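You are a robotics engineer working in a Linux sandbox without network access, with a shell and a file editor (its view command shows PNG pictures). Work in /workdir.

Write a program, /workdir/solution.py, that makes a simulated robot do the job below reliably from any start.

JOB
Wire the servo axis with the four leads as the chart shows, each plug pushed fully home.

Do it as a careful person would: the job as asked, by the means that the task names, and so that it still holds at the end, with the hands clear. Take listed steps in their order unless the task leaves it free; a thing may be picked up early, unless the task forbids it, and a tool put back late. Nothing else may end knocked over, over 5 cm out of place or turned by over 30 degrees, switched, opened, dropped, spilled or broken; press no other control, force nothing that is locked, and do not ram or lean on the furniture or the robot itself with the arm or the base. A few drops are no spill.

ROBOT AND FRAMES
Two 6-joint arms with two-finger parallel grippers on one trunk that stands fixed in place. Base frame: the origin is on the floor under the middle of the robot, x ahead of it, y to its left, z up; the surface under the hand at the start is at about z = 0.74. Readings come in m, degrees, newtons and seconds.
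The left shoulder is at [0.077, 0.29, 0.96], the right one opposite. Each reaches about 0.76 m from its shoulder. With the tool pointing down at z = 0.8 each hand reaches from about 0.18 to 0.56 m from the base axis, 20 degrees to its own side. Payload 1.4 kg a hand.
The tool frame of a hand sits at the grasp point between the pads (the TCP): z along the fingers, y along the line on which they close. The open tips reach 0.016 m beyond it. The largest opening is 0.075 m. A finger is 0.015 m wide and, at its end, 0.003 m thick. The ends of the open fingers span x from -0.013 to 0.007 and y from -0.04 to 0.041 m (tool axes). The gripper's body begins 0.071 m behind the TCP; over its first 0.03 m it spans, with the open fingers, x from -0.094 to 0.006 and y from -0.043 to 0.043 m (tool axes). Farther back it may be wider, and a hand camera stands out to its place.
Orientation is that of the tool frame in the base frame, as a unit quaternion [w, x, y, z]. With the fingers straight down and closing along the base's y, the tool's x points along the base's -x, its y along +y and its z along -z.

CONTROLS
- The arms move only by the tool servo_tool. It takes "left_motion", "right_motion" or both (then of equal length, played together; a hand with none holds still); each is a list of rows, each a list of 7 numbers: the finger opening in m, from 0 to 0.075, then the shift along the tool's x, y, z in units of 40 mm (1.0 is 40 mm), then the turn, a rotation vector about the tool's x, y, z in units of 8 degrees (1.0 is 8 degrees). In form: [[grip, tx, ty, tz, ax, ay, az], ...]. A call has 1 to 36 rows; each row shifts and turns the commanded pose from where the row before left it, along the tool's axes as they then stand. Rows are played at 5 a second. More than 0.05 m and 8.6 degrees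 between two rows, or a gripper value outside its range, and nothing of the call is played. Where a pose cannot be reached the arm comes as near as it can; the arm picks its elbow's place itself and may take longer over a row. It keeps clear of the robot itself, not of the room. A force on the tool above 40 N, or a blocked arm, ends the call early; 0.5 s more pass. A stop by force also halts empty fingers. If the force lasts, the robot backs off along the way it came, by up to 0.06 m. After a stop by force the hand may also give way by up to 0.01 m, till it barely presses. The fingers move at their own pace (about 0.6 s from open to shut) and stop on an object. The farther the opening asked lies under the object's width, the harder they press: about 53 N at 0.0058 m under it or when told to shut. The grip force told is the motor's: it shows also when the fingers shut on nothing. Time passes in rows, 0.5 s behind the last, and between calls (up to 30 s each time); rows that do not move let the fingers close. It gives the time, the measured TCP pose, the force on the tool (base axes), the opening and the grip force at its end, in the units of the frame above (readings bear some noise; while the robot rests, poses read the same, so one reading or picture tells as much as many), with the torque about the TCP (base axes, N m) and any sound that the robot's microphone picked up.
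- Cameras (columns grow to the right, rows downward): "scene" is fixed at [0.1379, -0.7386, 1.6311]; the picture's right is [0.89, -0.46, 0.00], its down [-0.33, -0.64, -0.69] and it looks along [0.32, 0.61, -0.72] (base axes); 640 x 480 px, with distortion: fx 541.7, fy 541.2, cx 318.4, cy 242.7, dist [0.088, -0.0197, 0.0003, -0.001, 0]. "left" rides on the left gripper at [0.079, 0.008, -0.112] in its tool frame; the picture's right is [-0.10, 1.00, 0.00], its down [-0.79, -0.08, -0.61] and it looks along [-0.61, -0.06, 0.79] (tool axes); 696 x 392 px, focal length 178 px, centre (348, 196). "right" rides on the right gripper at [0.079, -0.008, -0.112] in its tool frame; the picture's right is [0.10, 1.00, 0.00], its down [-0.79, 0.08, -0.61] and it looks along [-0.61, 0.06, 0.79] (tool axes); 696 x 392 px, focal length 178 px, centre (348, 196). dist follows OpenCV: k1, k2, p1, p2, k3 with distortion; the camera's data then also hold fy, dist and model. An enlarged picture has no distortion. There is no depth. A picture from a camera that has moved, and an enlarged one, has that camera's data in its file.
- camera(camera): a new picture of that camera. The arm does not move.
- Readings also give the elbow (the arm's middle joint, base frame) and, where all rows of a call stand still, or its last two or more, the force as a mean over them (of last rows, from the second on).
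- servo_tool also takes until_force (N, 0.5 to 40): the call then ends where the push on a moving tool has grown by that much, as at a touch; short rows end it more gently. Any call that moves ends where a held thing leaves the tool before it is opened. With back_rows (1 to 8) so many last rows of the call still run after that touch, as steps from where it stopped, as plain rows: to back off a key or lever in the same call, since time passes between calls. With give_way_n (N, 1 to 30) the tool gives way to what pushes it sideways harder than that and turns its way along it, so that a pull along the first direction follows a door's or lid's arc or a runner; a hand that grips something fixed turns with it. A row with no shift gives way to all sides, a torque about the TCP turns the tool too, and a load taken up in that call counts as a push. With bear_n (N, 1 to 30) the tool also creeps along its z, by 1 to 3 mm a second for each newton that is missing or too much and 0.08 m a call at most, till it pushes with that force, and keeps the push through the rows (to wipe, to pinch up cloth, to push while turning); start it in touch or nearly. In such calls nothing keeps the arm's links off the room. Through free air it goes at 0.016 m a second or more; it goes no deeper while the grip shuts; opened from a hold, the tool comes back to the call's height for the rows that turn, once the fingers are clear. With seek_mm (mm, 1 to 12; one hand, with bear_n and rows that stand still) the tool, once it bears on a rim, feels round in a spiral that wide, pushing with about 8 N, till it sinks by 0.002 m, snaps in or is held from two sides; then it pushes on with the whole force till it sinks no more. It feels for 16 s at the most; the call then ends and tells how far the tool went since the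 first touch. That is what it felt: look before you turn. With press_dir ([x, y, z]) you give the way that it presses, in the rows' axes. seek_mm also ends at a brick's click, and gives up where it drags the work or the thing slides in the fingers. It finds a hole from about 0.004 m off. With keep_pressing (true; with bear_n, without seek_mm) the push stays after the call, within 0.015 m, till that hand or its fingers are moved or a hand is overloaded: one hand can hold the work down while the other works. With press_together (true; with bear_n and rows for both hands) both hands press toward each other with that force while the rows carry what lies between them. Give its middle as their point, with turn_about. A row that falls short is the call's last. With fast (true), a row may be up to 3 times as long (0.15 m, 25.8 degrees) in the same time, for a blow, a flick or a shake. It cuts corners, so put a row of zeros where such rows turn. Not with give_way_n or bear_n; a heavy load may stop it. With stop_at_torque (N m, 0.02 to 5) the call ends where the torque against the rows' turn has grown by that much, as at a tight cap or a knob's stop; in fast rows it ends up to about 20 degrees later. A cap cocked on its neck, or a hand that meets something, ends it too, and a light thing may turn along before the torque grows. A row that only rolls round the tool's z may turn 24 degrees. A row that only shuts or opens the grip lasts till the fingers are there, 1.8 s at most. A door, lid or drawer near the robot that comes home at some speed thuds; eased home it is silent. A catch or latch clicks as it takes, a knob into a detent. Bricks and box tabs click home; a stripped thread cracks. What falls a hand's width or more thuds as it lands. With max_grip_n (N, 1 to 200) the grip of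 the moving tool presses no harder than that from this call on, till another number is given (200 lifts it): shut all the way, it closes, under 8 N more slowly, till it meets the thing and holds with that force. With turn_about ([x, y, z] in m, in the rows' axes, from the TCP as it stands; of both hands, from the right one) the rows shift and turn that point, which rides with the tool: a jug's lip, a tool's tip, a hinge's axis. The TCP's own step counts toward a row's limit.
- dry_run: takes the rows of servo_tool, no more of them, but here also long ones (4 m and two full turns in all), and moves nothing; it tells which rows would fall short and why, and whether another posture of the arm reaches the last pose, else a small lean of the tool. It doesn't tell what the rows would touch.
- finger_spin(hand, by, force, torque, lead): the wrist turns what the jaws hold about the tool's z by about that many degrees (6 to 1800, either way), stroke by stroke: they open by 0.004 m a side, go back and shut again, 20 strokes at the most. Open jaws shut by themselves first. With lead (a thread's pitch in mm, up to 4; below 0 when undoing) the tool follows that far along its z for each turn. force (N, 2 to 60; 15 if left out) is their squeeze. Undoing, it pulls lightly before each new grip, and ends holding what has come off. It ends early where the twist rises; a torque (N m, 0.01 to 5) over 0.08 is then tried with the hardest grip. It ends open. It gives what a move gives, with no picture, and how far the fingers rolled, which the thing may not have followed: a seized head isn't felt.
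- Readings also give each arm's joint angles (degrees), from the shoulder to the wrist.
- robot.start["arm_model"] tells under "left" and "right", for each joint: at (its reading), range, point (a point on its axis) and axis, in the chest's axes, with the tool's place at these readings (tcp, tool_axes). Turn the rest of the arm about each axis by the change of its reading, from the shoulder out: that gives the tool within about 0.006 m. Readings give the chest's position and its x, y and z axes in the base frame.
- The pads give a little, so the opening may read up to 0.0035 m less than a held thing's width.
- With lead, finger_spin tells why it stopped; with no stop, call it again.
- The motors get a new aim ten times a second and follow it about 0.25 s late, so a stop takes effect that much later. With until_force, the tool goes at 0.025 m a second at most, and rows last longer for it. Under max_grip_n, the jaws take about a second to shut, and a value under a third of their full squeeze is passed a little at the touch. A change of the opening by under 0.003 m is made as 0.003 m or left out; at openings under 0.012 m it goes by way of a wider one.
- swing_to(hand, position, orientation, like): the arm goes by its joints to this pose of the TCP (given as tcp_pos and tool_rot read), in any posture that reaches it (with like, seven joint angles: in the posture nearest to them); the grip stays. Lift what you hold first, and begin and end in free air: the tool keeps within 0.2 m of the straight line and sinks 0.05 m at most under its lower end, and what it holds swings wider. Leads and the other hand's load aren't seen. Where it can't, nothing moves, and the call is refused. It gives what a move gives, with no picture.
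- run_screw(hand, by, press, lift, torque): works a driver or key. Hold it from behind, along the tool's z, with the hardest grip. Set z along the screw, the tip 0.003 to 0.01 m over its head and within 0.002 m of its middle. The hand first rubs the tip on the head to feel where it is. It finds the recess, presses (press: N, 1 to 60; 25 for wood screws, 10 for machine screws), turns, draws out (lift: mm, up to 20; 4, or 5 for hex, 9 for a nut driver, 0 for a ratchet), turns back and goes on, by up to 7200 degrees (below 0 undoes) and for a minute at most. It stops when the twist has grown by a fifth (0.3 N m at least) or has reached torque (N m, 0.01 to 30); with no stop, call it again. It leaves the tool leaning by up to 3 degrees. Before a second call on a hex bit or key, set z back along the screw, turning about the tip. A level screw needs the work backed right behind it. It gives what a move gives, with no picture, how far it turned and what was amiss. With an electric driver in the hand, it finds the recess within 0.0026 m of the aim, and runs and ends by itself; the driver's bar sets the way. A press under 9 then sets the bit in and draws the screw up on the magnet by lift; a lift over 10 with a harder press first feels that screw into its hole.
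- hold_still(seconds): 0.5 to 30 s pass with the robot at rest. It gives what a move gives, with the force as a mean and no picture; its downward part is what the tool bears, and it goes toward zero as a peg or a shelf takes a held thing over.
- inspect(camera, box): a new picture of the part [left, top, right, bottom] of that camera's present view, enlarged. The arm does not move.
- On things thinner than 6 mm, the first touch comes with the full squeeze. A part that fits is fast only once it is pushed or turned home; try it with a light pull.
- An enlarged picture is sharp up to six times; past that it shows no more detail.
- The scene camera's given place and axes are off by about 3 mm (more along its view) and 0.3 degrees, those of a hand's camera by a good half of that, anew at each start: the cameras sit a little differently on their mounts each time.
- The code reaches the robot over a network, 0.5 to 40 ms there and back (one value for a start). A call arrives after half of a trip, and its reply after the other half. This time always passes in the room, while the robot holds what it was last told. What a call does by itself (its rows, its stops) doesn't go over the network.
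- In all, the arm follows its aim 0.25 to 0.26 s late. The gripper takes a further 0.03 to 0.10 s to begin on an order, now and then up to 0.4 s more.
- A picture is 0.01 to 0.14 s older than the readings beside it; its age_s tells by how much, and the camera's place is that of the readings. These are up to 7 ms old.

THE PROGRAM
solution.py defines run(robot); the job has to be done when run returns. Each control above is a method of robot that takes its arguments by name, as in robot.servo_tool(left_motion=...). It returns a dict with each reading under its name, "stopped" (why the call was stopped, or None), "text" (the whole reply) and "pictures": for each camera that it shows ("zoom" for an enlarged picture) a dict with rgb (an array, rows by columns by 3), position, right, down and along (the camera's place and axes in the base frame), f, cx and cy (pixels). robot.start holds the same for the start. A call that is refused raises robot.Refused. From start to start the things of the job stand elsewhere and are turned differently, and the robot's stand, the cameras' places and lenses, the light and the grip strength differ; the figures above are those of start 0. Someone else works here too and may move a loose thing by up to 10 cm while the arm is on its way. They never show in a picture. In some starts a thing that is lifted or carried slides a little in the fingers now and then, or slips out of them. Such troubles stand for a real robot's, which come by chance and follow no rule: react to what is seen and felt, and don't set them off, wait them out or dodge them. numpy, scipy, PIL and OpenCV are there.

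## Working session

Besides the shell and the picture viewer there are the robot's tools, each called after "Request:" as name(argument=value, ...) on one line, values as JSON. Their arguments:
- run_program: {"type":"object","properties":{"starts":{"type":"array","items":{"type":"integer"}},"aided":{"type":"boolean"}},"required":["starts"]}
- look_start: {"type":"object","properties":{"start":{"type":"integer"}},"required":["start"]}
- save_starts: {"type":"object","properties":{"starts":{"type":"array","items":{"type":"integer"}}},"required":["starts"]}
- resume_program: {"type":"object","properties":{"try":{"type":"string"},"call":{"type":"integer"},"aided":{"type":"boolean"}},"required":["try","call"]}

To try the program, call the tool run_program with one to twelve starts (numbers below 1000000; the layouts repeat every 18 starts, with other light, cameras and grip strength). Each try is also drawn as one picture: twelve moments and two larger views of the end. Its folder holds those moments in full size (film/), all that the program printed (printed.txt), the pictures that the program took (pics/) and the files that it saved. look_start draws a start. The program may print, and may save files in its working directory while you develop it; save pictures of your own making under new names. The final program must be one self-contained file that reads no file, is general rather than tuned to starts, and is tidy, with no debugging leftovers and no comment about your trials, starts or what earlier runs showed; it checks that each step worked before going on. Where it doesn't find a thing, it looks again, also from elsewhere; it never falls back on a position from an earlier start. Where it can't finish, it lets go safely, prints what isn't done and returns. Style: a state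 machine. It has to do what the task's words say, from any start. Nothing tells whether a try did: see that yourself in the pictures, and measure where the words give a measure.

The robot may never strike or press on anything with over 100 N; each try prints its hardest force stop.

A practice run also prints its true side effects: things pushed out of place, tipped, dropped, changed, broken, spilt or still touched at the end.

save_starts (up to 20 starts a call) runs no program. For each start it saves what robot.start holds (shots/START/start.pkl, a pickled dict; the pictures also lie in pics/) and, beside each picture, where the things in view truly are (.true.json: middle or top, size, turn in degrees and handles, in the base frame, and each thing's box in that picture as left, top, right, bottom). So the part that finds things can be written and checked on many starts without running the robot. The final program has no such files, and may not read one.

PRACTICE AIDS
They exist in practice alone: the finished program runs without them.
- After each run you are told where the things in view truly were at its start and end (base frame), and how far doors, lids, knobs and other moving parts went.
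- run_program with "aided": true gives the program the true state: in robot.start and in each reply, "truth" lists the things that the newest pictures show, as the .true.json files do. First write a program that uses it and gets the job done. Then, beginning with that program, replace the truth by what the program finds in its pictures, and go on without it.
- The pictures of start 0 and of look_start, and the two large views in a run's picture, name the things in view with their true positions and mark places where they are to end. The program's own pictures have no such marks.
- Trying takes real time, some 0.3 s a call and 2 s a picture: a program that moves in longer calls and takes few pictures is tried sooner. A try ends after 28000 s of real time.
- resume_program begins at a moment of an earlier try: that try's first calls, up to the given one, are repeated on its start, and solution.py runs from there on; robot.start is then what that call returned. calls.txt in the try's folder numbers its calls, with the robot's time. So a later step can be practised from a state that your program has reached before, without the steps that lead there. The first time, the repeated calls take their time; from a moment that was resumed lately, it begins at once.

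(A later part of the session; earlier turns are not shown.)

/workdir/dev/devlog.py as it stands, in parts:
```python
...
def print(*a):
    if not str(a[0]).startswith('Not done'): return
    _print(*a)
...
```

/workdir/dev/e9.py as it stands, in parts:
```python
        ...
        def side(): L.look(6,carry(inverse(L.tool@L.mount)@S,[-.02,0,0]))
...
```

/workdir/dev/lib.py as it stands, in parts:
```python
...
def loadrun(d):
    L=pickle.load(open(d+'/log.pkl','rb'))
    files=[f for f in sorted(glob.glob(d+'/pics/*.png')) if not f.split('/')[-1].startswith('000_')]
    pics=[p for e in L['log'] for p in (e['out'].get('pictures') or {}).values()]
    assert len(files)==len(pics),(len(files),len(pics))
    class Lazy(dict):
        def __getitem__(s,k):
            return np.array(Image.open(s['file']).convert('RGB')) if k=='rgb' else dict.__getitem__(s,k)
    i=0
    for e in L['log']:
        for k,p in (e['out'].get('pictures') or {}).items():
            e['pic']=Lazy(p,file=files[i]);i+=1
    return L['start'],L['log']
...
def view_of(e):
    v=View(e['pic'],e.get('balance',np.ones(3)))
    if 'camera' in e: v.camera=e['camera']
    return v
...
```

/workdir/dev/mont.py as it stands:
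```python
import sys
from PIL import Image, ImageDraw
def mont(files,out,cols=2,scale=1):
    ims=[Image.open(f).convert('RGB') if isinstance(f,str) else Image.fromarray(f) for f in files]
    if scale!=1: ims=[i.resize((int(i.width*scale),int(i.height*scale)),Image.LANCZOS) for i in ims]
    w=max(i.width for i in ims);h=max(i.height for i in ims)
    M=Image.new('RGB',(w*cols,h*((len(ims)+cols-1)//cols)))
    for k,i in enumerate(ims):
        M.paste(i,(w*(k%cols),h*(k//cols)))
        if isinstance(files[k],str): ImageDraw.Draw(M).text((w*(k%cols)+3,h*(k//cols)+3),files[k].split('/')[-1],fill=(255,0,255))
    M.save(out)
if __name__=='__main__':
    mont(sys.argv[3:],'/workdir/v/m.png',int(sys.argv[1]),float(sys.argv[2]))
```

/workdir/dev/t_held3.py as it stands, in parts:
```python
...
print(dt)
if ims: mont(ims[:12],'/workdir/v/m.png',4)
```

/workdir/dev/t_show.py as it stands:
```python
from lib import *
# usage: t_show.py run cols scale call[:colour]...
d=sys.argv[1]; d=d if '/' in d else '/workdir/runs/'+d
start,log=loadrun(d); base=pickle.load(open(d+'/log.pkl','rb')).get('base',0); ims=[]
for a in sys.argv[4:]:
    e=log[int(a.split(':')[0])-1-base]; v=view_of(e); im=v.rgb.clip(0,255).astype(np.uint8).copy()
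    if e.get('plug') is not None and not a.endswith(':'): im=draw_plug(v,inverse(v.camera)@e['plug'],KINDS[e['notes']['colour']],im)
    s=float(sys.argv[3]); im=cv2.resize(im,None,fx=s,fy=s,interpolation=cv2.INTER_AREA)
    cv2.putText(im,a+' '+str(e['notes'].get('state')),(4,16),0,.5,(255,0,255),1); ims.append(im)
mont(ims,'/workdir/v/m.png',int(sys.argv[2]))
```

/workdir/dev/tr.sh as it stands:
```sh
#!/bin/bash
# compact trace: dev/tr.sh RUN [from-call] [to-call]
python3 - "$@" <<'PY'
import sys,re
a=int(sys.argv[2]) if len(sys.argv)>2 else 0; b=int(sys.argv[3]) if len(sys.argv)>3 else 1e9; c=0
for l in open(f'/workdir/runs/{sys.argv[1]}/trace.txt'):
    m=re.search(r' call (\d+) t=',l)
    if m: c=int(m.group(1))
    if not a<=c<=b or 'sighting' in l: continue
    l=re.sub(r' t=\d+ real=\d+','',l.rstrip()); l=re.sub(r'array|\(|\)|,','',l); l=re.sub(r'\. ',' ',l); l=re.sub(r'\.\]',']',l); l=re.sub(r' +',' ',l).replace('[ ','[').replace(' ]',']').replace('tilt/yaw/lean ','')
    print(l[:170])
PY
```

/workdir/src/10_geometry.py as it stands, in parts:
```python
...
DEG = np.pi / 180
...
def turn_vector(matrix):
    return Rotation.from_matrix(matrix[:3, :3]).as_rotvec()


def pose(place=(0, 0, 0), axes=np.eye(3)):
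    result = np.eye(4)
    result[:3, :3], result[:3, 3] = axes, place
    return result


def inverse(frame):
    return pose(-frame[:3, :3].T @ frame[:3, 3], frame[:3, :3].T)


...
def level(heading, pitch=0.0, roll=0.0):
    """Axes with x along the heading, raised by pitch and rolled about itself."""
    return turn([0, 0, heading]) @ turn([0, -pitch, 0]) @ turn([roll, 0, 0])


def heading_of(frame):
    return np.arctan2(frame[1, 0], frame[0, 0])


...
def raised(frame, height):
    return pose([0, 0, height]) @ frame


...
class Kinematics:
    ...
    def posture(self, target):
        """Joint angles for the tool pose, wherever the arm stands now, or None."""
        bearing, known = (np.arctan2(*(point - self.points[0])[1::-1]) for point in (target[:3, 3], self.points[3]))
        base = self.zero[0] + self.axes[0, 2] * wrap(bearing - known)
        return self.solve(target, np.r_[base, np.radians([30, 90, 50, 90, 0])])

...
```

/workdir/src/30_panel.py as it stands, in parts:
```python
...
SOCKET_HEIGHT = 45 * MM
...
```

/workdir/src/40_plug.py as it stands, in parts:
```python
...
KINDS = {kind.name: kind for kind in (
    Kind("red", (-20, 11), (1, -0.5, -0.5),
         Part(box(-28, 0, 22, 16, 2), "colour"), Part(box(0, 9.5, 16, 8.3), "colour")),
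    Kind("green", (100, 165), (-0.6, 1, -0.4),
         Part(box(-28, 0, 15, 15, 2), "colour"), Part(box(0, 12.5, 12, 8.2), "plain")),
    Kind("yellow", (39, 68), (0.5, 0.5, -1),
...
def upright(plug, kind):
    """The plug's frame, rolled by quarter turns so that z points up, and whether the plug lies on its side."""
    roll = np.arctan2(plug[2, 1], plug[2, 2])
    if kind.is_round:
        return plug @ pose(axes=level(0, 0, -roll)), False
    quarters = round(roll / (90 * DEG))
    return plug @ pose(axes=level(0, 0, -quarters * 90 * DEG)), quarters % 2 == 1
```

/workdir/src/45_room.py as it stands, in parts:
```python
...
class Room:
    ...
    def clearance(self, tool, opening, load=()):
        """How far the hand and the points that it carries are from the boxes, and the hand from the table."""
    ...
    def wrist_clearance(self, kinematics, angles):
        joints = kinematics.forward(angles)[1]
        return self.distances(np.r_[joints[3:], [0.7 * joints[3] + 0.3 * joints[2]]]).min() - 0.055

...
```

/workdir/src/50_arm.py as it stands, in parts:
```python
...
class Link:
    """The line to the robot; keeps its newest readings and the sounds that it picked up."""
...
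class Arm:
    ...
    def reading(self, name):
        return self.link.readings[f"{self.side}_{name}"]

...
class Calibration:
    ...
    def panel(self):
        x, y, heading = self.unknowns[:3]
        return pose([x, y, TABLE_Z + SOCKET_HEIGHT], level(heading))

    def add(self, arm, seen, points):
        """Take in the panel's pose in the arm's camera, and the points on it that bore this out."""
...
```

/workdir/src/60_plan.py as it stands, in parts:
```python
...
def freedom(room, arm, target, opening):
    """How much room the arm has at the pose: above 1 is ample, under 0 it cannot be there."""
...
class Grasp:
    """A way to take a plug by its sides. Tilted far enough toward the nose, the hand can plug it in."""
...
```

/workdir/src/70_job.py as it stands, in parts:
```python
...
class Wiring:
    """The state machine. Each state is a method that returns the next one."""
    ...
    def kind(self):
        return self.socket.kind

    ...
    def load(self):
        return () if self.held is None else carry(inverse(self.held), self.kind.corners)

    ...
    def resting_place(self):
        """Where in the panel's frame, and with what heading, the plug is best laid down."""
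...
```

```bash
cd /workdir
dev/tr.sh 028_start0 34 150 | grep -E "held|plug|grasp|^[A-Z]" | grep -vE "^(LET_GO|DRAW_OUT|REACH|GRIP|CARRY)" | cut -c1-130| head -50; echo; dev/tr.sh 028_start4 65 125 | grep -E "held|plug|grasp" | cut -c1-130 | head -20;  echo; dev/tr.sh 028_start4 1738 1780 | grep -E "held|plug|grasp" | cut -c1-130 | head
```

```text
CHOOSE call 34
FIND drive ENC call 34
 plug 37 [473 -384 748.9] [-99.5 0.4 -0.1] true [[468 -384 747] -99.0 90]
 plug 38 [404.6 -350.9 748.8] [-98.8 0.7 1.5] true [[400 -351 747] -99.0 90]
 grasp 10 0 0 False 18 False true [[400 -351 747] -99.0 90 [468 -384 747] -99.0 90]
 plug 40 [472.6 -385.1 748.9] [-99.5 0.2 0.1] true [[468 -384 747] -99.0 90]
 held 44 True tip [-18.1 0.5 -5.2] [9 -0 1.3] w 0.0249 0.74
PUT_DOWN drive ENC call 45
 held 46 True tip [-18 0.4 -5.2] [10 0 -0] w 0.0251 0.78
FIND drive ENC call 50
 plug 53 [375.9 -372 748.3] [-27.6 1 1.2] true [[373 -371 747] -28.0 90]
 grasp 42 0 0 False 18 False true [[373 -371 747] -28.0 90 [388 -236 747] 3.0 90]
 plug 55 [375.5 -373 747.8] [-28.5 -0.6 -0.5] true [[373 -371 747] -28.0 90]
 held 60 True tip [-19.5 0.4 -3.5] [42 -0 -0] w 0.0251 0.71
ALIGN drive ENC call 61
 held 62 True tip [-20.6 0.5 -3.4] [41 1 0] w 0.0251 0.7
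ENTER drive ENC call 63
PUSH drive ENC call 71
RELEASE drive ENC call 79
CHECK drive ENC call 82
CHOOSE drive ENC call 84
FIND motor ENC call 84
 plug 87 [448.3 -197.6 747.5] [-78.3 0.4 0.1] true [[444 -196 747] -78.0 90]
 grasp 42 12 0 False 18 False true [[463 -122 785] 0.0 90 [444 -196 747] -78.0 90]
 plug 89 [448.1 -198.4 746.8] [-78.9 0.5 -0.7] true [[444 -196 747] -78.0 90]
 plug 91 [448.6 -197.8 747.6] [-77.5 -2.1 0.3] true [[444 -196 747] -78.0 90]
 held 96 True tip [-9.2 0.1 5.5] [-18 -3.5 2.8] w 0.0258 0.66
PUT_DOWN motor ENC call 96
 held 97 True tip [-9 0.4 3.4] [-19 -3.5 2.6] w 0.0258 0.75
FIND motor ENC call 101
 plug 104 [394.9 -243.7 747.7] [-104.5 1.4 -0.4] true [[390 -243 747] -104.0 90]
 grasp -5 0 0 False 18 False true [[463 -122 785] 0.0 90 [390 -243 747] -104.0 90]
 plug 106 [394.7 -242.7 748.1] [-103.8 0.6 0.1] true [[390 -243 747] -104.0 90]
 held 110 True tip [-19.1 0.1 -4.1] [-6 1.5 0] w 0.0253 0.8
PUT_DOWN motor ENC call 110
 held 111 True tip [-19.1 0.1 -4.3] [-6 1 -0] w 0.0253 0.79
FIND motor ENC call 115
 plug 118 [381.7 -245.3 747.8] [-106 1.5 -0.7] true [[377 -245 747] -106.0 90]
 grasp -5 0 0 False 18 False true [[463 -122 785] 0.0 90 [377 -245 747] -106.0 90]
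 plug 120 [381.6 -244.6 748] [-105.4 0.7 0.4] true [[377 -245 747] -106.0 90]
 held 124 True tip [-19.1 0.2 -5.1] [-6 0 -0] w 0.0251 0.8
PUT_DOWN motor ENC call 124
 held 125 True tip [-19.1 0.2 -5.1] [-6 0 -0] w 0.0251 0.8
FIND motor ENC call 129
 plug 132 [378.8 -248.3 747.8] [-106.1 1.6 -0.8] true [[375 -248 747] -106.0 90]
 grasp -5 0 0 False 18 False true [[463 -122 785] 0.0 90 [375 -248 747] -106.0 90]
 plug 134 [379.2 -247.3 747.9] [-105.5 0.4 0.4] true [[375 -248 747] -106.0 90]
 held 141 True tip [-19.1 0.2 -2.1] [-7 0 -0] w 0.0251 0.78
PUT_DOWN motor ENC call 141
 held 142 True tip [-19.1 0.2 -2.1] [-7 0 -0] w 0.0251 0.77

 plug 68 None true [[463 -122 785] 0.0 91]
 plug 71 None true [[463 -122 785] 0.0 91]
 plug 82 [199.6 -280 735.2] [-171 -15 0] true [[216 -277 735] 10.0 76]
 SETBACK no plug to take hold of
 grasp None None true [[216 -277 735] 10.0 76 [463 -122 785] 0.0 91]
 plug 92 [268.6 -287.9 748.7] [-163.9 -5.4 3.7] true [[285 -283 749] 17.0 84]
 grasp -20 0 0 True 18 False true [[285 -283 749] 17.0 84 [463 -122 785] 0.0 91]
 plug 94 [265.8 -289.4 751.1] [-164.1 -5 0.6] true [[285 -283 749] 17.0 84]
 held 100 True tip [-15.8 -0.8 -5.6] [22 -0 0] w 0.0252 0.77
 held 101 True tip [-15.7 -0.8 -5.4] [23 -0 0] w 0.0252 0.74
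 plug 108 [330.4 -316.7 751.9] [-118.4 -15.2 -2.8] true [[347 -309 751] 63.0 75]
 grasp 10 0 0 False 18 False true [[347 -309 751] 63.0 75 [463 -122 785] 0.0 91]
 plug 110 [329.8 -313.6 752.6] [-118.5 -15.3 -2.8] true [[347 -309 751] 63.0 75]
 held 114 True tip [-16.1 0.8 -5.5] [9 0 0] w 0.025 0.73
 held 115 True tip [-16.1 0.9 -5.4] [9 0 1.3] w 0.025 0.72
 plug 122 [299.4 -285.8 748.3] [-128.1 1.3 1.1] true [[316 -280 747] 53.0 90]
 grasp 10 0 0 True 18 False true [[316 -280 747] 53.0 90 [463 -122 785] 0.0 91]
 plug 124 [299.5 -287.7 748.6] [-128.3 0.1 -0.2] true [[316 -280 747] 53.0 90]
 held 128 True tip [-16 -0.6 -5.3] [-10 -0 0] w 0.025 0.83

 plug 1741 [384.6 19.3 746.4] [90.3 0.1 -0.2] true [[394 30 747] 91.0 90]
 grasp 25 0 0 True 18 False true [[467 -36 785] 1.0 90 [394 30 747] 91.0 90]
 plug 1743 [386.1 22 748.8] [90 0.1 0.7] true [[394 30 747] 91.0 90]
 held 1749 True tip [-11.9 0.4 -3.7] [-24 0 -0] w 0.014 0.69
 held 1750 True tip [-11.9 0.4 -3.7] [-24 0 -0] w 0.014 0.67
 plug 1757 [387.2 27.7 746.7] [91.7 0.4 -0.3] true [[396 36 747] 93.0 90]
 grasp 25 0 0 True 18 False true [[467 -36 785] -1.0 90 [396 36 747] 93.0 90]
 plug 1759 [387.3 27.6 748.9] [91.1 0 0.8] true [[396 36 747] 93.0 90]
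 held 1764 True tip [-13.9 0.4 -4.4] [-24 0 -0] w 0.014 0.68
 held 1765 True tip [-13.9 0.4 -4.4] [-24 0 -0] w 0.014 0.68
```

```bash
cd /workdir/dev; cat > off.py <<'E'
# offline access to a snapshot: w = state('028_start0', 110)
import pickle,glob,io,sys,time
for _f in sorted(glob.glob('/workdir/src/[1-7]*.py')): exec(compile(open(_f).read(),_f,'exec'))
np.set_printoptions(precision=1,suppress=True,linewidth=200)
def hpr(T): return np.array([heading_of(T),np.arcsin(np.clip(T[2,0],-1,1)),np.arctan2(T[2,1],T[2,2])])/DEG
def show(T): return f"{T[:3,3]*1000} {hpr(T)}"
_S={}; _PN=[]
def state(run,call):
    if run not in _S: _S[run]=pickle.load(open(f'/workdir/runs/{run}/snaps.pkl','rb'))
    name,blob,readings=_S[run][call]
    link=Link.__new__(Link); link.readings=readings; link.sounds=''
    class U(pickle.Unpickler):
        def persistent_load(self,p): return {'link':lambda:link,'panel':lambda:None,'kind':lambda:KINDS[p[1]],'class':lambda:globals()[p[1]],'none':lambda:None}[p[0]]()
    w=Wiring.__new__(Wiring); w.__dict__.update(U(io.BytesIO(blob)).load()); return w
E
cat > t_tmp.py <<'E'
exec(open('off.py').read())
for run,call in (('028_start0',110),('028_start4',1749)):
    w=state(run,call); arm,kind=w.arm,w.kind; again=Grasp(kind,False,46); best=w.resting_place(); print(best,show(w.panel))
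    for dh in (0,-30,30,-60,60):
        x,y,h=np.add(best,(0,0,arm.sign*dh*DEG))
        flat=w.panel@pose([x,y,kind.height/2-SOCKET_HEIGHT],level(h)); goal=flat@w.held
        t=flat@again.tool; a=arm.kinematics.posture(t)
        print(dh,show(flat),round(freedom(w.room,arm,goal,w.grasp.opening),2),round(freedom(w.room,arm,t,again.opening),2),round(w.room.clearance(t,again.opening)*1000,1),None if a is None else a/DEG, None if a is None else round(w.room.wrist_clearance(arm.kinematics,a)*1000))
    print(arm.kinematics.low/DEG,arm.kinematics.high/DEG)
E
python3 t_tmp.py; ./tr.sh 028_start0 110 116
```

```text
(-0.09, np.float64(-0.193), -0.5235987755982988) [480.3 -80.3 785. ] [-0.1  0.   0. ]
0 [ 389.8 -273.1  747.5] [-30.1   0.    0. ] -1.0 1.23 12.9 [ 20.6  22.7 152.2 -26.6 122.7  41. ] 51
-30 [ 389.8 -273.1  747.5] [-0.1  0.   0. ] 0.06 -0.02 12.9 [  6.9  22.8 162.1 -49.1  94.1   5.5] 32
30 [ 389.8 -273.1  747.5] [-60.1   0.    0. ] 1.96 1.62 12.9 [ 25.5  30.8 129.2  16.9 134.6  84.2] 80
-60 [ 389.8 -273.1  747.5] [29.9  0.   0. ] -1.0 0.65 12.9 [ -8.6  22.4 156.8 -36.7  62.6 -28.4] 47
60 [ 389.8 -273.1  747.5] [-90.1   0.    0. ] 3.64 -1.0 12.9 None None
[-148.  -88.    2.  -88.    2. -118.] [173. 118. 175.  88. 178. 118.]
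(-0.09, np.float64(0.193), 0.5235987755982988) [463.3 -88.4 785. ] [-1.1  0.   0. ]
0 [377.  106.2 747.5] [28.9  0.   0. ] -1.0 1.62 12.9 [ 48.7  33.7 123.1  11.1 134.1  68.7] 58
-30 [377.  106.2 747.5] [-1.1  0.   0. ] -1.0 1.62 12.9 [ 43.   26.5 144.7 -28.7 118.7  28. ] 30
30 [377.  106.2 747.5] [58.9  0.   0. ] -1.0 0.69 12.9 [ 48.1  48.9  93.5  54.6 132.4 109.5] 76
-60 [377.  106.2 747.5] [-31.1   0.    0. ] -1.0 1.22 12.9 [ 30.6  25.8 152.2 -44.5  89.9  -4.7] 37
60 [377.  106.2 747.5] [88.9  0.   0. ] 5.25 -1.0 12.9 None None
[-148.  -88.    2.  -88.    2. -118.] [173. 118. 175.  88. 178. 118.]
DRAW_OUT motor ENC call 110
PUT_DOWN motor ENC call 110
 held 111 True tip [-19.1 0.1 -4.3] [-6 1 -0] w 0.0253 0.79
LET_GO motor ENC call 113
FIND motor ENC call 115
 plug 118 [381.7 -245.3 747.8] [-106 1.5 -0.7] true [[377 -245 747] -106.0 90]
 grasp -5 0 0 False 18 False true [[463 -122 785] 0.0 90 [377 -245 747] -106.0 90]
```

```bash
cd /workdir/dev; python3 - <<'E'
import re
s=open('t_show.py').read()
print(len(s))
E
python3 t_show.py 028_start0 3 0.6 86: 103: 117: 131: 2>&1 | tail -3; cp ../v/m.png ../v/a.png; ls ../runs/028_start4 ../runs/028_start5; du -sh ../runs; df -h /workdir | tail -1
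```

```text
696
../runs/028_start4:
calls.txt
film
film.png
pics
printed.txt
snaps.pkl
solution.py
trace.txt

../runs/028_start5:
calls.txt
film
film.png
log.pkl
pics
printed.txt
snaps.pkl
solution.py
trace.txt
2.8G	../runs
/dev/vda        252G  4.3G   77G   6% /
```

View /workdir/v/a.png

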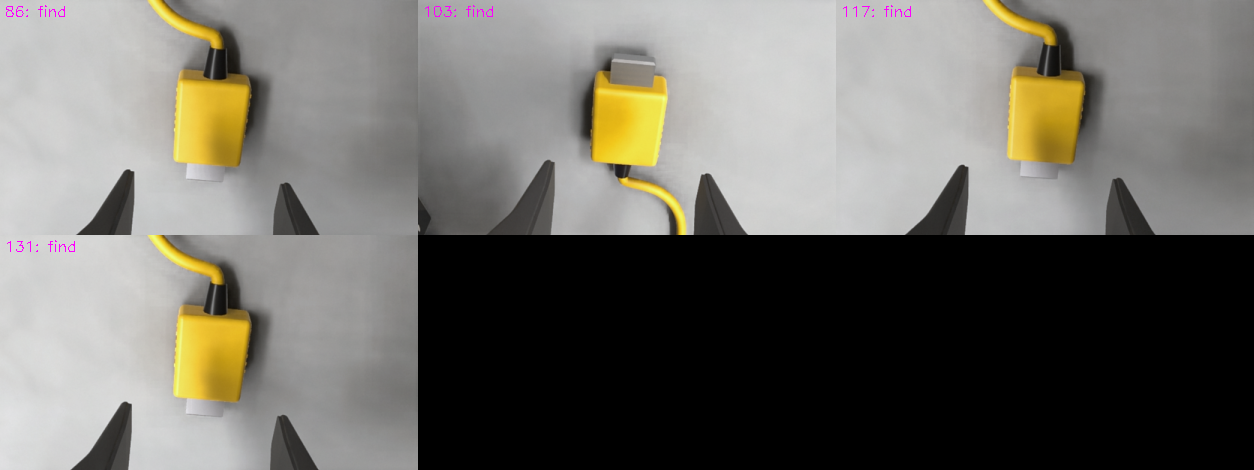

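```bash
cd /workdir/dev; python3 - <<'E'
from lib import *
ims=[]
for r,calls in (('028_start0',(86,103,117,46,53)),):
    start,log=loadrun('/workdir/runs/'+r)
    wide=[i+1 for i,e in enumerate(log) if 'pic' in e and e['args']['box'][2]-e['args']['box'][0]>500]
    print(wide[:12])
    for c in wide[1:7]:
        im=view_of(log[c-1]).rgb.clip(0,255).astype(np.uint8); im=cv2.resize(im,None,fx=.6,fy=.6,interpolation=cv2.INTER_AREA); cv2.putText(im,str(c),(4,16),0,.5,(255,0,255),1); ims.append(im)
mont(ims,'/workdir/v/m.png',3)
E
```

```text
[36, 52, 86, 103, 117, 131, 148, 162, 179, 196, 210, 224]
```

View /workdir/v/m.png

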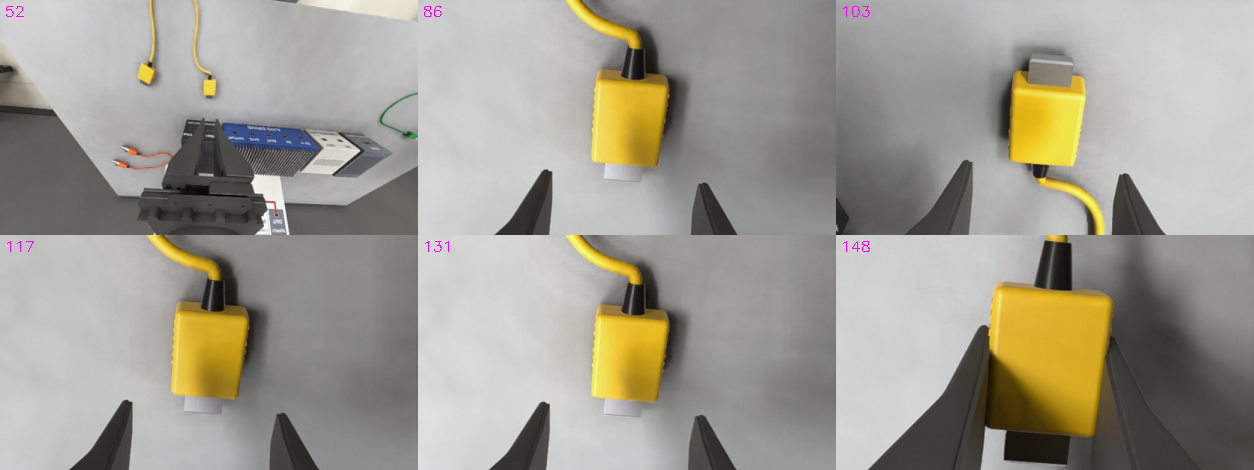

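```bash
cd /workdir/dev; sed -i "s#files=\[f for f in sorted(glob.glob(d+'/pics/\*.png'))#files=[f for f in sorted(glob.glob(d+'/pics/*.png'),key=lambda f:int(f.split('/')[-1].split('_')[0]))#" lib.py; cat > t_wide.py <<'E'
from lib import *
# usage: t_wide.py cols scale run:from:to ...   (wide lookout pictures only)
ims=[]
for a in sys.argv[3:]:
    r,lo,hi=a.split(':'); start,log=loadrun('/workdir/runs/'+r); base=pickle.load(open(f'/workdir/runs/{r}/log.pkl','rb')).get('base',0)
    for i,e in enumerate(log):
        c=i+1+base
        if int(lo)<=c<=int(hi) and 'pic' in e and e['args']['box'][2]-e['args']['box'][0]>500:
            s=float(sys.argv[2]); im=cv2.resize(view_of(e).rgb.clip(0,255).astype(np.uint8),None,fx=s,fy=s,interpolation=cv2.INTER_AREA); cv2.putText(im,r[-2:]+' '+str(c),(4,16),0,.5,(255,0,255),1); ims.append(im)
mont(ims[:12],'/workdir/v/m.png',int(sys.argv[1]))
E
python3 t_wide.py 3 0.6 028_start0:80:120 028_start5:80:120
```

```text
(no output)
```

View /workdir/v/m.png

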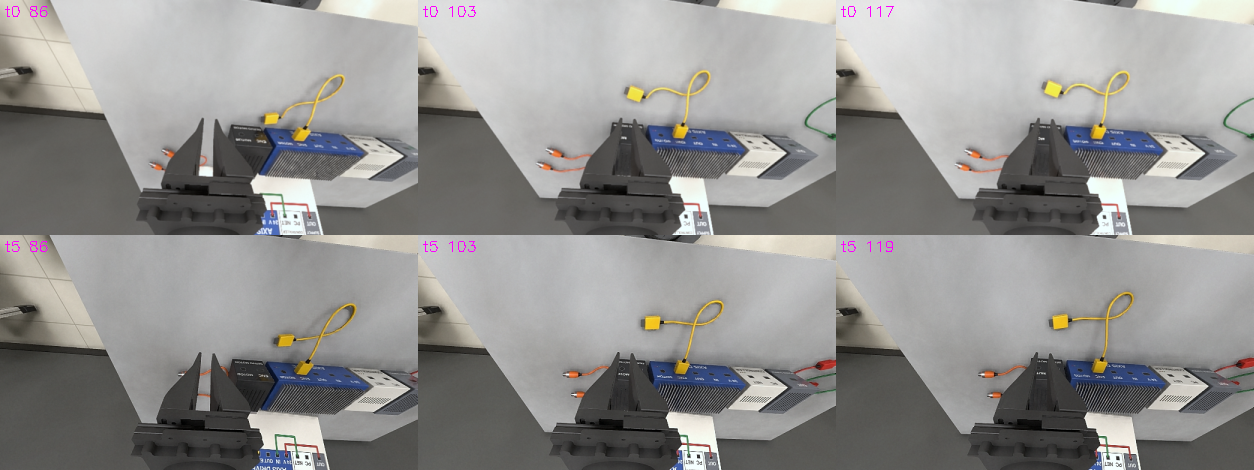

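```bash
cd /workdir/dev; cat > t_tmp.py <<'E'
exec(open('off.py').read())
import re
for run in ('028_start0','028_start2','028_start5'):
    L=pickle.load(open(f'/workdir/runs/{run}/log.pkl','rb'))['log']; S=pickle.load(open(f'/workdir/runs/{run}/snaps.pkl','rb')); _S[run]=S
    n=0
    for c,(name,_,_) in S.items():
        if name=='let_go' and L[c-1]['notes']['state']=='reach':
            w=state(run,c); t=upright(w.plug,w.kind)[0]@w.grasp.tool; D=inverse(t)@w.arm.tool
            if w.kind.name=='yellow':
                n+=1
                if n>2: continue
            print(run[-1],c,w.kind.name[:3],w.grasp.manner[:4],show(w.plug),'err',(w.arm.tool-t)[:3,3]*1000,turn_vector(D)/DEG,'aim',(w.arm.aim-t)[:3,3]*1000,'F',np.array(w.arm.reading('wrist_force')))
E
python3 t_tmp.py
```

```text
0 900 yel (-5, 0, 0, False) [ 375.5 -261.9  748. ] [-103.8    0.2    0.6] err [ 1.8 -0.5 -1.2] [-0.2 -0.2  0.1] aim [  2.    5.6 -15.8] F [-0.4 -0.2  0.9]
0 939 yel (-5, 0, 0, False) [ 374.1 -264.4  748.1] [-104.3    0.7    0.3] err [-1.5  1.6 -0. ] [-0.1  0.  -0. ] aim [  1.1   6.7 -15.3] F [-0.4 -0.3  0.9]
0 1125 ora (46, 0, 0, False) [ 410.8 -296.4  749.7] [-41.1  -7.5   8.2] err [ 1.3  1.  -0. ] [-0.3 -0.1 -0. ] aim [  4.2   6.4 -16. ] F [ 0.3 -0.6  0. ]
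0 1133 ora (42, 0, 0, False) [ 410.8 -295.6  749.9] [-41.   -7.2  -2.9] err [2.6 1.6 0.7] [-0.1 -0.1 -0. ] aim [  6.    6.5 -15.9] F [0.2 0.  0.2]
0 1238 ora (42, 0, 0, False) [ 396.8 -289.1  750. ] [-45.1  -0.1  -6. ] err [ 1.7 -1.3 -1.6] [ 0.3 -0.4  0.2] aim [  4.6   2.6 -16.9] F [ 0.  -0.2  0.7]
0 1265 ora (46, 0, 0, False) [ 392.4 -389.   750.7] [18.6  0.5  1.2] err [-1.2  2.2 -0.7] [-0.3 -0.3 -0.2] aim [  4.    5.3 -16.5] F [0.  0.5 0.3]
0 1273 ora (42, 0, 0, False) [ 392.7 -387.9  750.6] [18.8  0.8  5.6] err [ 0.5 -1.7 -1. ] [-0.4  0.  -0.2] aim [  4.3   2.5 -18.2] F [-1.  -0.8  0.7]
0 1281 ora (46, 0, 0, False) [ 392.6 -388.5  750.4] [18.7  0.7 -0.1] err [-2.  -0.3 -0.6] [ 0.3 -0.   0.2] aim [  2.9   3.3 -17.9] F [-0.1 -0.6  0.7]
2 162 ora (46, -12, 28, False) [ 455.  -135.8  750.2] [ 9.5  0.1 -8.6] err [1.9 0.4 1.3] [ 0.4 -0.7  0.1] aim [-7.4 -6.9 -9.6] F [-0.4  0.4  2.3]
5 384 yel (10, 0, 0, False) [ 357.  -138.5  748. ] [-75.6   0.   -0. ] err [-2.5 -1.5 -0.8] [ 0.4  0.  -0. ] aim [0.1 1.7 0.5] F [-0.2 -0.5 -0.2]
5 859 yel (10, 0, 0, False) [ 357.5 -142.4  748.1] [-74.5  -0.2  -0.1] err [-2.4 -1.6 -0.8] [ 0.5  0.1 -0. ] aim [2.5 0.  0.2] F [ 0.1 -0.1 -0.9]
5 4207 ora (10, 0, 0, False) [ 532.1 -320.7  751.1] [-85.2  -0.1   0.6] err [-0.2  0.1  1.8] [ 0.2 -0.2  0.3] aim [11.  15.1  6.5] F [-1.1 -0.8  0.3]
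5 4231 ora (46, 0, 0, False) [ 493.  -301.1  750.5] [-37.4   0.1   0.3] err [-0.9 -2.2 -0.4] [ 0.1  0.1 -0.3] aim [11.3 11.9  5.4] F [0.5 0.4 1. ]
5 4240 ora (42, 0, 0, False) [ 493.5 -302.5  750.5] [-37.5   0.1  -3.1] err [-1.8 -0.7 -0.4] [ 0.1 -0.  -0.2] aim [ 8.3 14.2  6. ] F [ 0.  -0.3  1.5]
5 4249 ora (46, 0, 0, False) [ 492.8 -302.3  750.4] [-37.5   0.1   2.1] err [-1.1 -2.1 -0.3] [ 0.7  0.5 -0.1] aim [10.6 12.8  6.7] F [0.1 0.2 0.7]
5 4278 ora (46, 0, 0, False) [ 490.8 -303.4  750.5] [-40.    0.2  -1.5] err [-1.9  0.3 -0.7] [ 0.4 -0.  -0.7] aim [ 9.1 14.7  4.6] F [-2.  -0.7  3.2]
```

```bash
cd /workdir/dev; ./tr.sh 028_start0 1085 1125 | cut -c1-150; ./tr.sh 028_start2 277 290 | cut -c1-150
```

```text
DRAW_OUT drive MOTOR call 1086
CARRY_OVER drive MOTOR call 1086
ALIGN drive MOTOR call 1087
 held 1088 True tip [-17.5 0.4 -5.3] [46 -0 -0] w 0.0184 0.6
 mouth 1089 [-29.3 -4.2 11.9] [-0.2 -0.4 -0.5] F [-0.4 -0.1 -0.4] true [424 -169 797] 0 90
ENTER drive MOTOR call 1089
 mouth 1091 [-0.9 -5.8 22.5] [-0.1 0.1 -0.5] F [-6.3 -0.6 -1.2] true [452 -171 807] 0 90
 mouth 1093 [0.9 -0.3 1.2] [-0.2 0.4 -0.2] F [-3.8 0.2 -2] true [453 -165 786] 0 90
 mouth 1095 [2.9 0.2 0.7] [-0.3 0.4 -0.1] F [-3 0.7 -1.7] true [455 -165 785] 0 90
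PUSH drive MOTOR call 1095
 mouth 1097 [-0.2 -19.4 9] [-2.2 -0.1 -2] F [-3.4 -0.9 -1.9] true [452 -184 794] -2 89
 mouth 1099 [-0.1 -17.4 17.2] [-1.4 0.5 -1] F [-2.7 -1.2 -2.3] true [452 -182 802] -1 90
 SETBACK the plug did not snap home
BACK_OFF drive MOTOR call 1099
ALIGN drive MOTOR call 1101
 held 1102 True tip [-17.3 0.2 -5.1] [47 -1 0] w 0.0184 0.59
 mouth 1103 [-28.9 -5.2 12.2] [0.8 -1.4 -0.3] F [0.6 -0.1 -0.8] true [424 -171 797] 0 89
ENTER drive MOTOR call 1103
 mouth 1105 [-1 -5.1 24.9] [-0.1 0.6 -0.3] F [-5.8 0.2 -0.6] true [452 -170 809] -1 91
 mouth 1107 [1.9 0.8 0.2] [-0.2 0.7 -0.1] F [-3.5 -0.4 -1.4] true [454 -165 785] -1 91
PUSH drive MOTOR call 1107
 mouth 1109 [-0.2 -20.1 11.1] [-2.3 -0 -1.8] F [-4 -1.5 -1.2] true [452 -185 796] -3 90
 mouth 1111 [-0.1 -17.8 15.2] [-1.2 0.1 -1.6] F [-4.4 0.3 -1.1] true [452 -183 800] -2 90
 SETBACK the plug did not snap home
BACK_OFF drive MOTOR call 1111
ALIGN drive MOTOR call 1113
 held 1114 True tip [-17.4 0.2 -5.2] [47 -1 -0] w 0.0184 0.59
PUT_DOWN drive MOTOR call 1114
 held 1115 True tip [-17.4 0.2 -5.2] [47 -1 -0] w 0.0184 0.59
LET_GO drive MOTOR call 1117
FIND drive MOTOR call 1119
 plug 1122 [402.7 -289.5 751.1] [-41.1 -7.6 6.9] true [[399 -288 751] -42.0 82]
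 grasp 46 0 0 False 18 False true [[344 -361 750] -45.0 90 [399 -288 751] -42.0 82]
REACH drive MOTOR call 1122
 plug 1124 [402.4 -289.1 751.2] [-41.1 -7.5 8.2] true [[399 -288 751] -42.0 82]
 SETBACK the fingers did not get down
LET_GO drive MOTOR call 1125
CHOOSE drive IN call 277
FIND controller NET call 277
 plug 280 [443.2 157.6 745.9] [101.6 0.8 -1] true [[447 156 747] 101.0 90]
 grasp -20 -12 0 False 18 False true [[468 64 785] 0.0 90 [447 156 747] 101.0 90]
REACH controller NET call 280
 plug 282 [442.2 157.5 744.2] [101.7 2.2 1.6] true [[447 156 747] 101.0 90]
 no go [439.3 161.8 790.9] [91.5 -42.8 165.8]
 SETBACK no way to the plug
FIND controller NET call 282
 plug 285 [443.6 157.8 745.7] [101.7 0.8 -0.8] true [[447 156 747] 101.0 90]
 grasp -20 -12 0 False 10 False true [[468 64 785] 0.0 90 [447 156 747] 101.0 90]
REACH controller NET call 285
 plug 287 [442.1 158.7 744.9] [102.6 5 1.8] true [[447 156 747] 101.0 90]
 no go [439.3 161.6 791.5] [94.2 -36.3 167.3]
 SETBACK no way to the plug
FIND controller NET call 287
 plug 290 [443.7 157.5 745.6] [101.6 0.8 -0.9] true [[447 156 747] 101.0 90]
 grasp -20 -12 0 False 18 False true [[468 64 785] 0.0 90 [447 156 747] 101.0 90]
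REACH controller NET call 290
 plug 292 [442.5 158.4 743.6] [102 2.3 1.8] true [[447 156 747] 101.0 90]
 no go [439.6 162.7 789.6] [91.9 -42.8 166]
 SETBACK no way to the plug
```

```bash
cd /workdir/dev; cat > t_tmp.py <<'E'
exec(open('off.py').read())
for run,step in (('028_start0',6),('028_start5',28),('028_start1',1),('028_start2',1)):
    S=pickle.load(open(f'/workdir/runs/{run}/snaps.pkl','rb')); _S[run]=S; out=[]
    cs=[c for c,(name,_,_) in S.items() if name=='reach'][::step]
    for c in cs:
        w=state(run,c); a=w.arm; D=a.command@inverse(a.read_tool)
        out.append(f"{c}{a.side[0]} {((a.command-a.read_tool)[:3,3]*1000).round().astype(int)} {np.linalg.norm(turn_vector(D))/DEG:.1f}")
    print(run,' | '.join(out))
E
python3 t_tmp.py
```

```text
028_start0 38r [ 2 -2 -1] 0.3 | 149r [0 1 1] 0.3 | 241r [-1  1 -1] 0.3 | 336r [-1  1 -1] 0.3 | 424r [-1  3  0] 0.6 | 520r [-1  3 -3] 0.3 | 607r [ 0  4 -4] 0.2 | 701r [ 2  3 -5] 0.6 | 791r [ 1  4 -8] 0.3 | 883r [  3   2 -11] 0.3 | 952r [  4   4 -12] 0.4 | 1025r [  3   6 -11] 0.5 | 1122r [  4   4 -15] 0.8 | 1246r [  7   3 -17] 0.6 | 1347l [ 1 -1 -3] 0.4
028_start5 39r [1 0 2] 0.5 | 479r [ 1  0 -1] 0.4 | 895r [ 3  1 -2] 0.2 | 1328r [ 5  1 -3] 0.6 | 1754r [ 6  3 -1] 0.9 | 2174r [4 3 0] 0.7 | 2605r [6 3 1] 1.5 | 3057r [8 4 4] 1.5 | 3479r [7 6 3] 1.5 | 3896r [6 5 5] 1.7 | 4350l [1 1 0] 0.4
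028_start1 38r [-4 -1 -4] 0.7 | 69r [ 0  1 -1] 0.3 | 104r [-2 -2 -4] 0.6 | 119r [ 0  3 -7] 0.6 | 149r [-4 -5 -1] 0.6 | 185l [-1  0 -3] 0.4 | 200l [3 1 0] 0.3 | 229l [3 2 3] 0.3 | 259l [ 0  0 -2] 0.3 | 276l [ 0  1 -4] 0.1 | 306l [-1 -3  2] 0.2 | 322l [ 0 -3  0] 0.3
028_start2 38r [-1  0 -1] 0.5 | 67r [ 0  0 -1] 0.3 | 99r [ 0 -1 -3] 0.2 | 114r [ 0 -2 -3] 0.3 | 128r [ 1 -1 -2] 0.4 | 157r [ 1  1 -1] 0.1 | 167r [ 1  0 -1] 0.4 | 229l [-1 -1  0] 0.5 | 247l [0 3 5] 0.7 | 280l [-1  0  0] 0.3 | 285l [-3  2  2] 0.2 | 290l [-4  1  4] 0.1 | 314l [-3  4  0] 0.5 | 332l [0 1 0] 0.6 | 364l [0 4 2] 0.5
```

```bash
cd /workdir; sed -n '3,4p' runs/028_start1/calls.txt | cut -c1-260; cd dev; ./tr.sh 028_start2 190 225 | grep -v "^CHOOSE" | cut -c1-140;  ./tr.sh 028_start5 4471 4575 | grep -vE "^(CHOOSE|DRAW|CARRY|LET_GO)" | cut -c1-150
```

```text
3 8.4 s servo_tool
4 12.9 s servo_tool
RELEASE motor MOTOR call 190
 after [464 -169 785] 0 90 [464 -65 785] 0 90
CHECK motor MOTOR call 193
 proud 195 -0.5 0.8
CHECK drive ENC call 195
 proud 197 -0.0 0.87
CHECK motor ENC call 197
 proud 199 3.0 0.71
 SETBACK the plug is not fully home
REGRIP motor ENC call 199
 held 203 True tip [-18.5 1 -1.3] [44 -0 0] w 0.0248 0.56
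PUSH motor ENC call 203
 mouth 205 [7.7 -0.2 0.6] [-0 2.3 -0.4] F [-4.8 -0.2 0.9] true [461 -125 785] 0 91
 mouth 207 [10.5 -0.2 0.5] [-0.3 0.7 0.1] F [-5.1 -0.3 1.4] true [463 -125 785] 0 89
 mouth 209 [10.5 -0.2 0.4] [-0.3 0.2 0] F [-7.3 -0.2 1.2] true [463 -125 785] 0 89
 mouth 211 [10.5 -0.2 0.4] [-0.2 0.2 -0] F [-4.3 -0.4 0.1] true [463 -125 785] 0 89
 mouth 213 [10.5 -0.1 0.4] [-0.2 0.2 -0.2] F [-7.2 -0.8 2] true [463 -125 785] 0 89
RELEASE motor ENC call 213
 after [463 -125 785] 0 90 [463 -22 785] 0 90
CHECK motor ENC call 216
 proud 218 -0.0 0.85
CHECK drive ENC call 218
 proud 220 -0.0 0.87
CHECK drive MOTOR call 220
 proud 222 -0.5 0.8
CHECK motor MOTOR call 222
 proud 224 -0.5 0.8
FIND drive IN call 225
 plug 228 [461.5 417.7 745.3] [123.3 1.6 -0.4] true [[467 414 747] 123.0 90]
 plug 229 [385.3 367.8 746.3] [122.8 0.9 -0.6] true [[391 366 747] 123.0 90]
 grasp -5 0 0 False 18 False true [[391 366 747] 123.0 90 [467 414 747] 123.0 90]
FIND supply OUT call 4471
 plug 4474 [437.9 176 747.7] [-26.2 -0.6 0.5] true [[448 172 748] -27.0 90]
 grasp 46 0 0 False 18 False true [[448 172 748] -27.0 90 [466 107 785] 0.0 89]
REACH supply OUT call 4474
 plug 4476 [436.3 176.4 748.2] [-26.6 -0.7 -0.4] true [[448 172 748] -27.0 90]
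GRIP supply OUT call 4478
 held 4481 True tip [-19.5 0.5 -4.1] [46 2 1.3] w 0.0213 0.58
ALIGN supply OUT call 4482
 held 4483 True tip [-21.7 0.4 -3.4] [44 3.5 1.4] w 0.0213 0.52
 mouth 4484 [-25.4 -43.2 2.3] [-7.9 2.4 -6] F [1.2 -7.5 -0.8] true [427 252 787] -8 90
ENTER supply OUT call 4484
 mouth 4486 [2.4 -45.9 11.7] [-7.4 0.7 -6.3] F [-5.1 -7.8 -3] true [455 249 797] -7 88
 mouth 4488 None F [-3.1 -12.9 -2.7] true [451 261 788] -12 89
 SETBACK the nose did not go in
BACK_OFF supply OUT call 4488
 ! 4489 None ['heard: pop pop']
ALIGN supply OUT call 4490
 held 4491 True tip [-22.3 0.4 -3.3] [44 1.5 -0] w 0.0213 0.43
 mouth 4492 [-23.1 5.9 -0.7] [2.6 -0.3 1.9] F [1.1 0 -0.2] true [429 297 785] 2 87
ENTER supply OUT call 4492
 mouth 4494 [4.4 -1.5 14.1] [-0.2 0.8 0.1] F [-6.2 0.6 -0.3] true [456 291 799] -1 89
 mouth 4496 [2.3 0.1 1.1] [-0.2 1.1 0] F [-5.7 0 0.1] true [458 292 785] -1 89
PUSH supply OUT call 4496
 mouth 4498 [2.9 -0 1.1] [-0.2 -0.1 -0] F [-3.6 -0.8 -3.3] true [459 292 786] -1 88
 mouth 4500 [4.6 0.1 1.1] [-0.1 0.2 -0.1] F [-0.7 0 -3.2] true [460 292 786] 0 88
 mouth 4502 [5.2 0.1 1.2] [-0.1 0.1 0.2] F [-0.4 0.1 -5.1] true [461 292 786] 0 88
 mouth 4504 [8.2 -0.2 1.1] [-0.2 0.5 0.2] F [-0.7 -0.9 -2.9] true [464 292 786] 0 88
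 ! 4505 None ['heard: snap']
 mouth 4506 [9.9 -0.3 1] [-0.1 0.1 0.3] F [-0.2 -1.2 -4.5] true [466 292 786] 0 88
RELEASE supply OUT call 4506
 after [466 292 785] 0 88 [466 107 785] -1 90
CHECK supply OUT call 4509
 proud 4511 -1.0 0.74
CHECK drive IN call 4511
 proud 4513 1.25 0.15
 proud 4515 1.75 0.1
 proud 4517 1.0 0.14
 SETBACK the plug has come out
FIND drive IN call 4517
 plug 4520 [446 123 747.2] [-32.3 -0.4 8.5] true [[455 119 748] -33.0 90]
 SETBACK no plug to take hold of
 grasp None None true [[435 194 750] -76.0 83 [455 119 748] -33.0 90]
DRAG drive IN call 4520
FIND drive IN call 4530
 plug 4533 [412.2 198.4 748.8] [-42.2 -0.9 15.9] true [[423 194 749] -43.0 90]
 grasp 46 0 0 False 18 False true [[414 243 748] -118.0 90 [423 194 749] -43.0 90]
REACH drive IN call 4533
 plug 4535 None true [[423 194 749] -43.0 90]
 SETBACK the plug is not where it was
FIND drive IN call 4535
 plug 4538 [413.8 198.4 748.5] [-42.1 -0.8 15.9] true [[423 194 749] -43.0 90]
 grasp 42 0 0 False 18 False true [[414 243 748] -118.0 90 [423 194 749] -43.0 90]
REACH drive IN call 4538
 plug 4540 [414.1 198.3 748.1] [-42 0 15.4] true [[423 194 749] -43.0 90]
GRIP drive IN call 4544
 ! 4545 stopped in row 1 left hand: the force on the tool passed its limit at 40 N the readings are from after the stop; the commanded pose is now the
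 held 4547 True tip [-18.6 0.1 -4] [41 1.5 0] w 0.014 0.55
ALIGN drive IN call 4548
 held 4549 True tip [-22.7 0.6 -2.5] [39 1.5 0.1] w 0.014 0.55
 mouth 4550 [-20.7 0.3 -0.6] [0.2 1.6 0.4] F [-0.8 0.3 0.8] true [430 65 785] 0 90
ENTER drive IN call 4550
 mouth 4552 [3.7 1.8 10] [0.4 0.6 0.4] F [-5.2 0.2 -0.6] true [454 66 796] 0 89
 mouth 4554 [3 -0.3 0.6] [0.7 1 0.3] F [-4 0.7 0] true [458 64 785] 1 90
PUSH drive IN call 4554
 mouth 4556 [6.7 -0.5 0.6] [0.4 0.7 -0.2] F [-3.5 -1.3 0.4] true [461 64 785] 1 89
 mouth 4558 [8.6 -0.5 0.5] [-0.2 0.1 0.1] F [-4 -2.9 -0.9] true [463 64 785] 0 89
 ! 4559 None ['heard: snap']
 mouth 4560 [12.9 -0.5 0.5] [0 0.7 0.5] F [-5.8 -0.4 0.7] true [467 64 785] 1 89
RELEASE drive IN call 4560
 after [411 143 747] -41 90 [467 64 785] 0 89
CHECK drive IN call 4563
 proud 4565 -0.5 0.79
CHECK controller NET call 4565
 proud 4567 2.5 0.11
 proud 4569 2.0 0.1
 proud 4571 1.25 0.08
 SETBACK the plug has come out
FIND controller NET call 4571
 plug 4574 [402.2 148.2 746.6] [-41 -0.8 90.9] true [[411 143 747] -41.0 90]
 grasp 25 0 0 False 18 True true [[411 143 747] -41.0 90 [467 64 785] 0.0 89]
REACH controller NET call 4574
 plug 4576 None true [[411 143 747] -41.0 90]
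 SETBACK the plug is not where it was
```

```bash
cd /workdir/dev; python3 t_show.py 028_start5 3 0.6 4473: 4532: 4535: 4573: 4574 4576:
```

```text
(no output)
```

View /workdir/v/m.png

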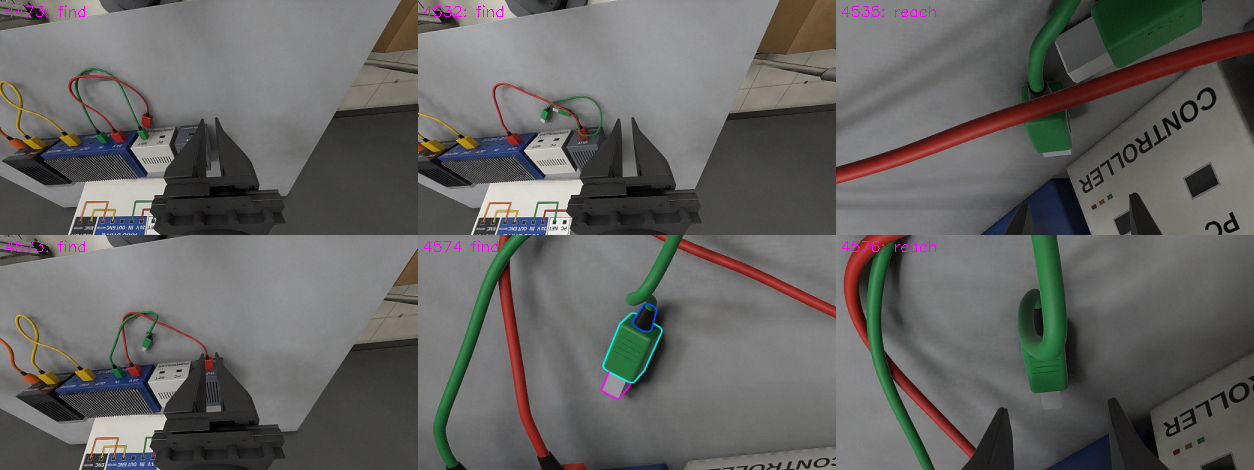

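```bash
cd /workdir/dev; cat > t_tmp.py <<'E'
exec(open('off.py').read())
w=state('028_start2',280); arm=w.arm; t=upright(w.plug,w.kind)[0]@w.grasp.tool
for h in (0,.035,.06,.09,.12,.16):
    T=raised(t,h); a=arm.kinematics.posture(T); print(h,round(freedom(w.room,arm,T,w.grasp.opening),2),round(w.room.clearance(T,w.grasp.opening)*1000,1),None if a is None else (a/DEG, round(w.room.wrist_clearance(arm.kinematics,a)*1000)))
print(arm.posture/DEG)
L=pickle.load(open('/workdir/runs/028_start2/log.pkl','rb'))['log']
for c,(name,_,r) in _S['028_start2'].items():
    if 277<c<312 and name in('let_go','drag'):
        w=state('028_start2',c); print(c,name,w.grasp and w.grasp.manner,r['left_grip_width'],show(w.arm.tool),[p*1000 for p in w.failed_pinches],len(w.cables))
E
python3 t_tmp.py; python3 t_show.py 028_start2 3 0.6 279: 296: 305: 2>&1 | tail -1; grep -n "inspect" ../runs/028_start2/calls.txt | awk '$1 ~ /^(27[7-9]|28|29|30)[0-9]?:/' | cut -d' ' -f1 | tr '\n' ' '
```

```text
0 0.09 0.7 (array([ 11.1,  34.9, 124.5,   0.7,  79.8, 113.4]), 29)
0.035 0.2 2.2 (array([ 11.1,  28.5, 123.7,   7.9,  79.8, 113.4]), 52)
0.06 0.2 3.3 (array([ 11.1,  24.3, 122.4,  13.4,  79.8, 113.4]), 72)
0.09 0.21 15.9 (array([ 11. ,  19.9, 120.2,  20. ,  79.8, 113.3]), 98)
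0.12 0.21 44.9 (array([ 11. ,  16.1, 117.1,  26.8,  79.8, 113.3]), 125)
0.16 0.21 82.8 (array([ 11. ,  12.3, 112. ,  35.8,  79.8, 113.3]), 121)
[ 0.6 19.9 95.9 63.3 93.2  1.4]
295 drag None 0.0129 [372.6 301.1 910.5] [ 180.    -0.1 -179.9] [] 30
297 let_go (-5, 0, 0, False, 10) 0.0129 [432.6  97.5 793. ] [ 34.4   5.2 179.5] [array([431.6,  98.6, 742.2])] 30
302 drag None 0.0129 [372.5 302.8 911.6] [179.6  -0.1 179.9] [array([431.6,  98.6, 742.2])] 30
305 let_go (-20, 0, 0, False, 10) 0.0129 [417.6  75.4 773.9] [ 40.4  22.9 179. ] [array([431.6,  98.6, 742.2]), array([413.6,  84.6, 742.2])] 30
KeyError: 'pic'
28:28 30:30 277:277 279:279 280:280 282:282 284:284 285:285 287:287 289:289 290:290 292:292 294:294 295:295 297:297 301:301 302:302 304:304 309:309 
```

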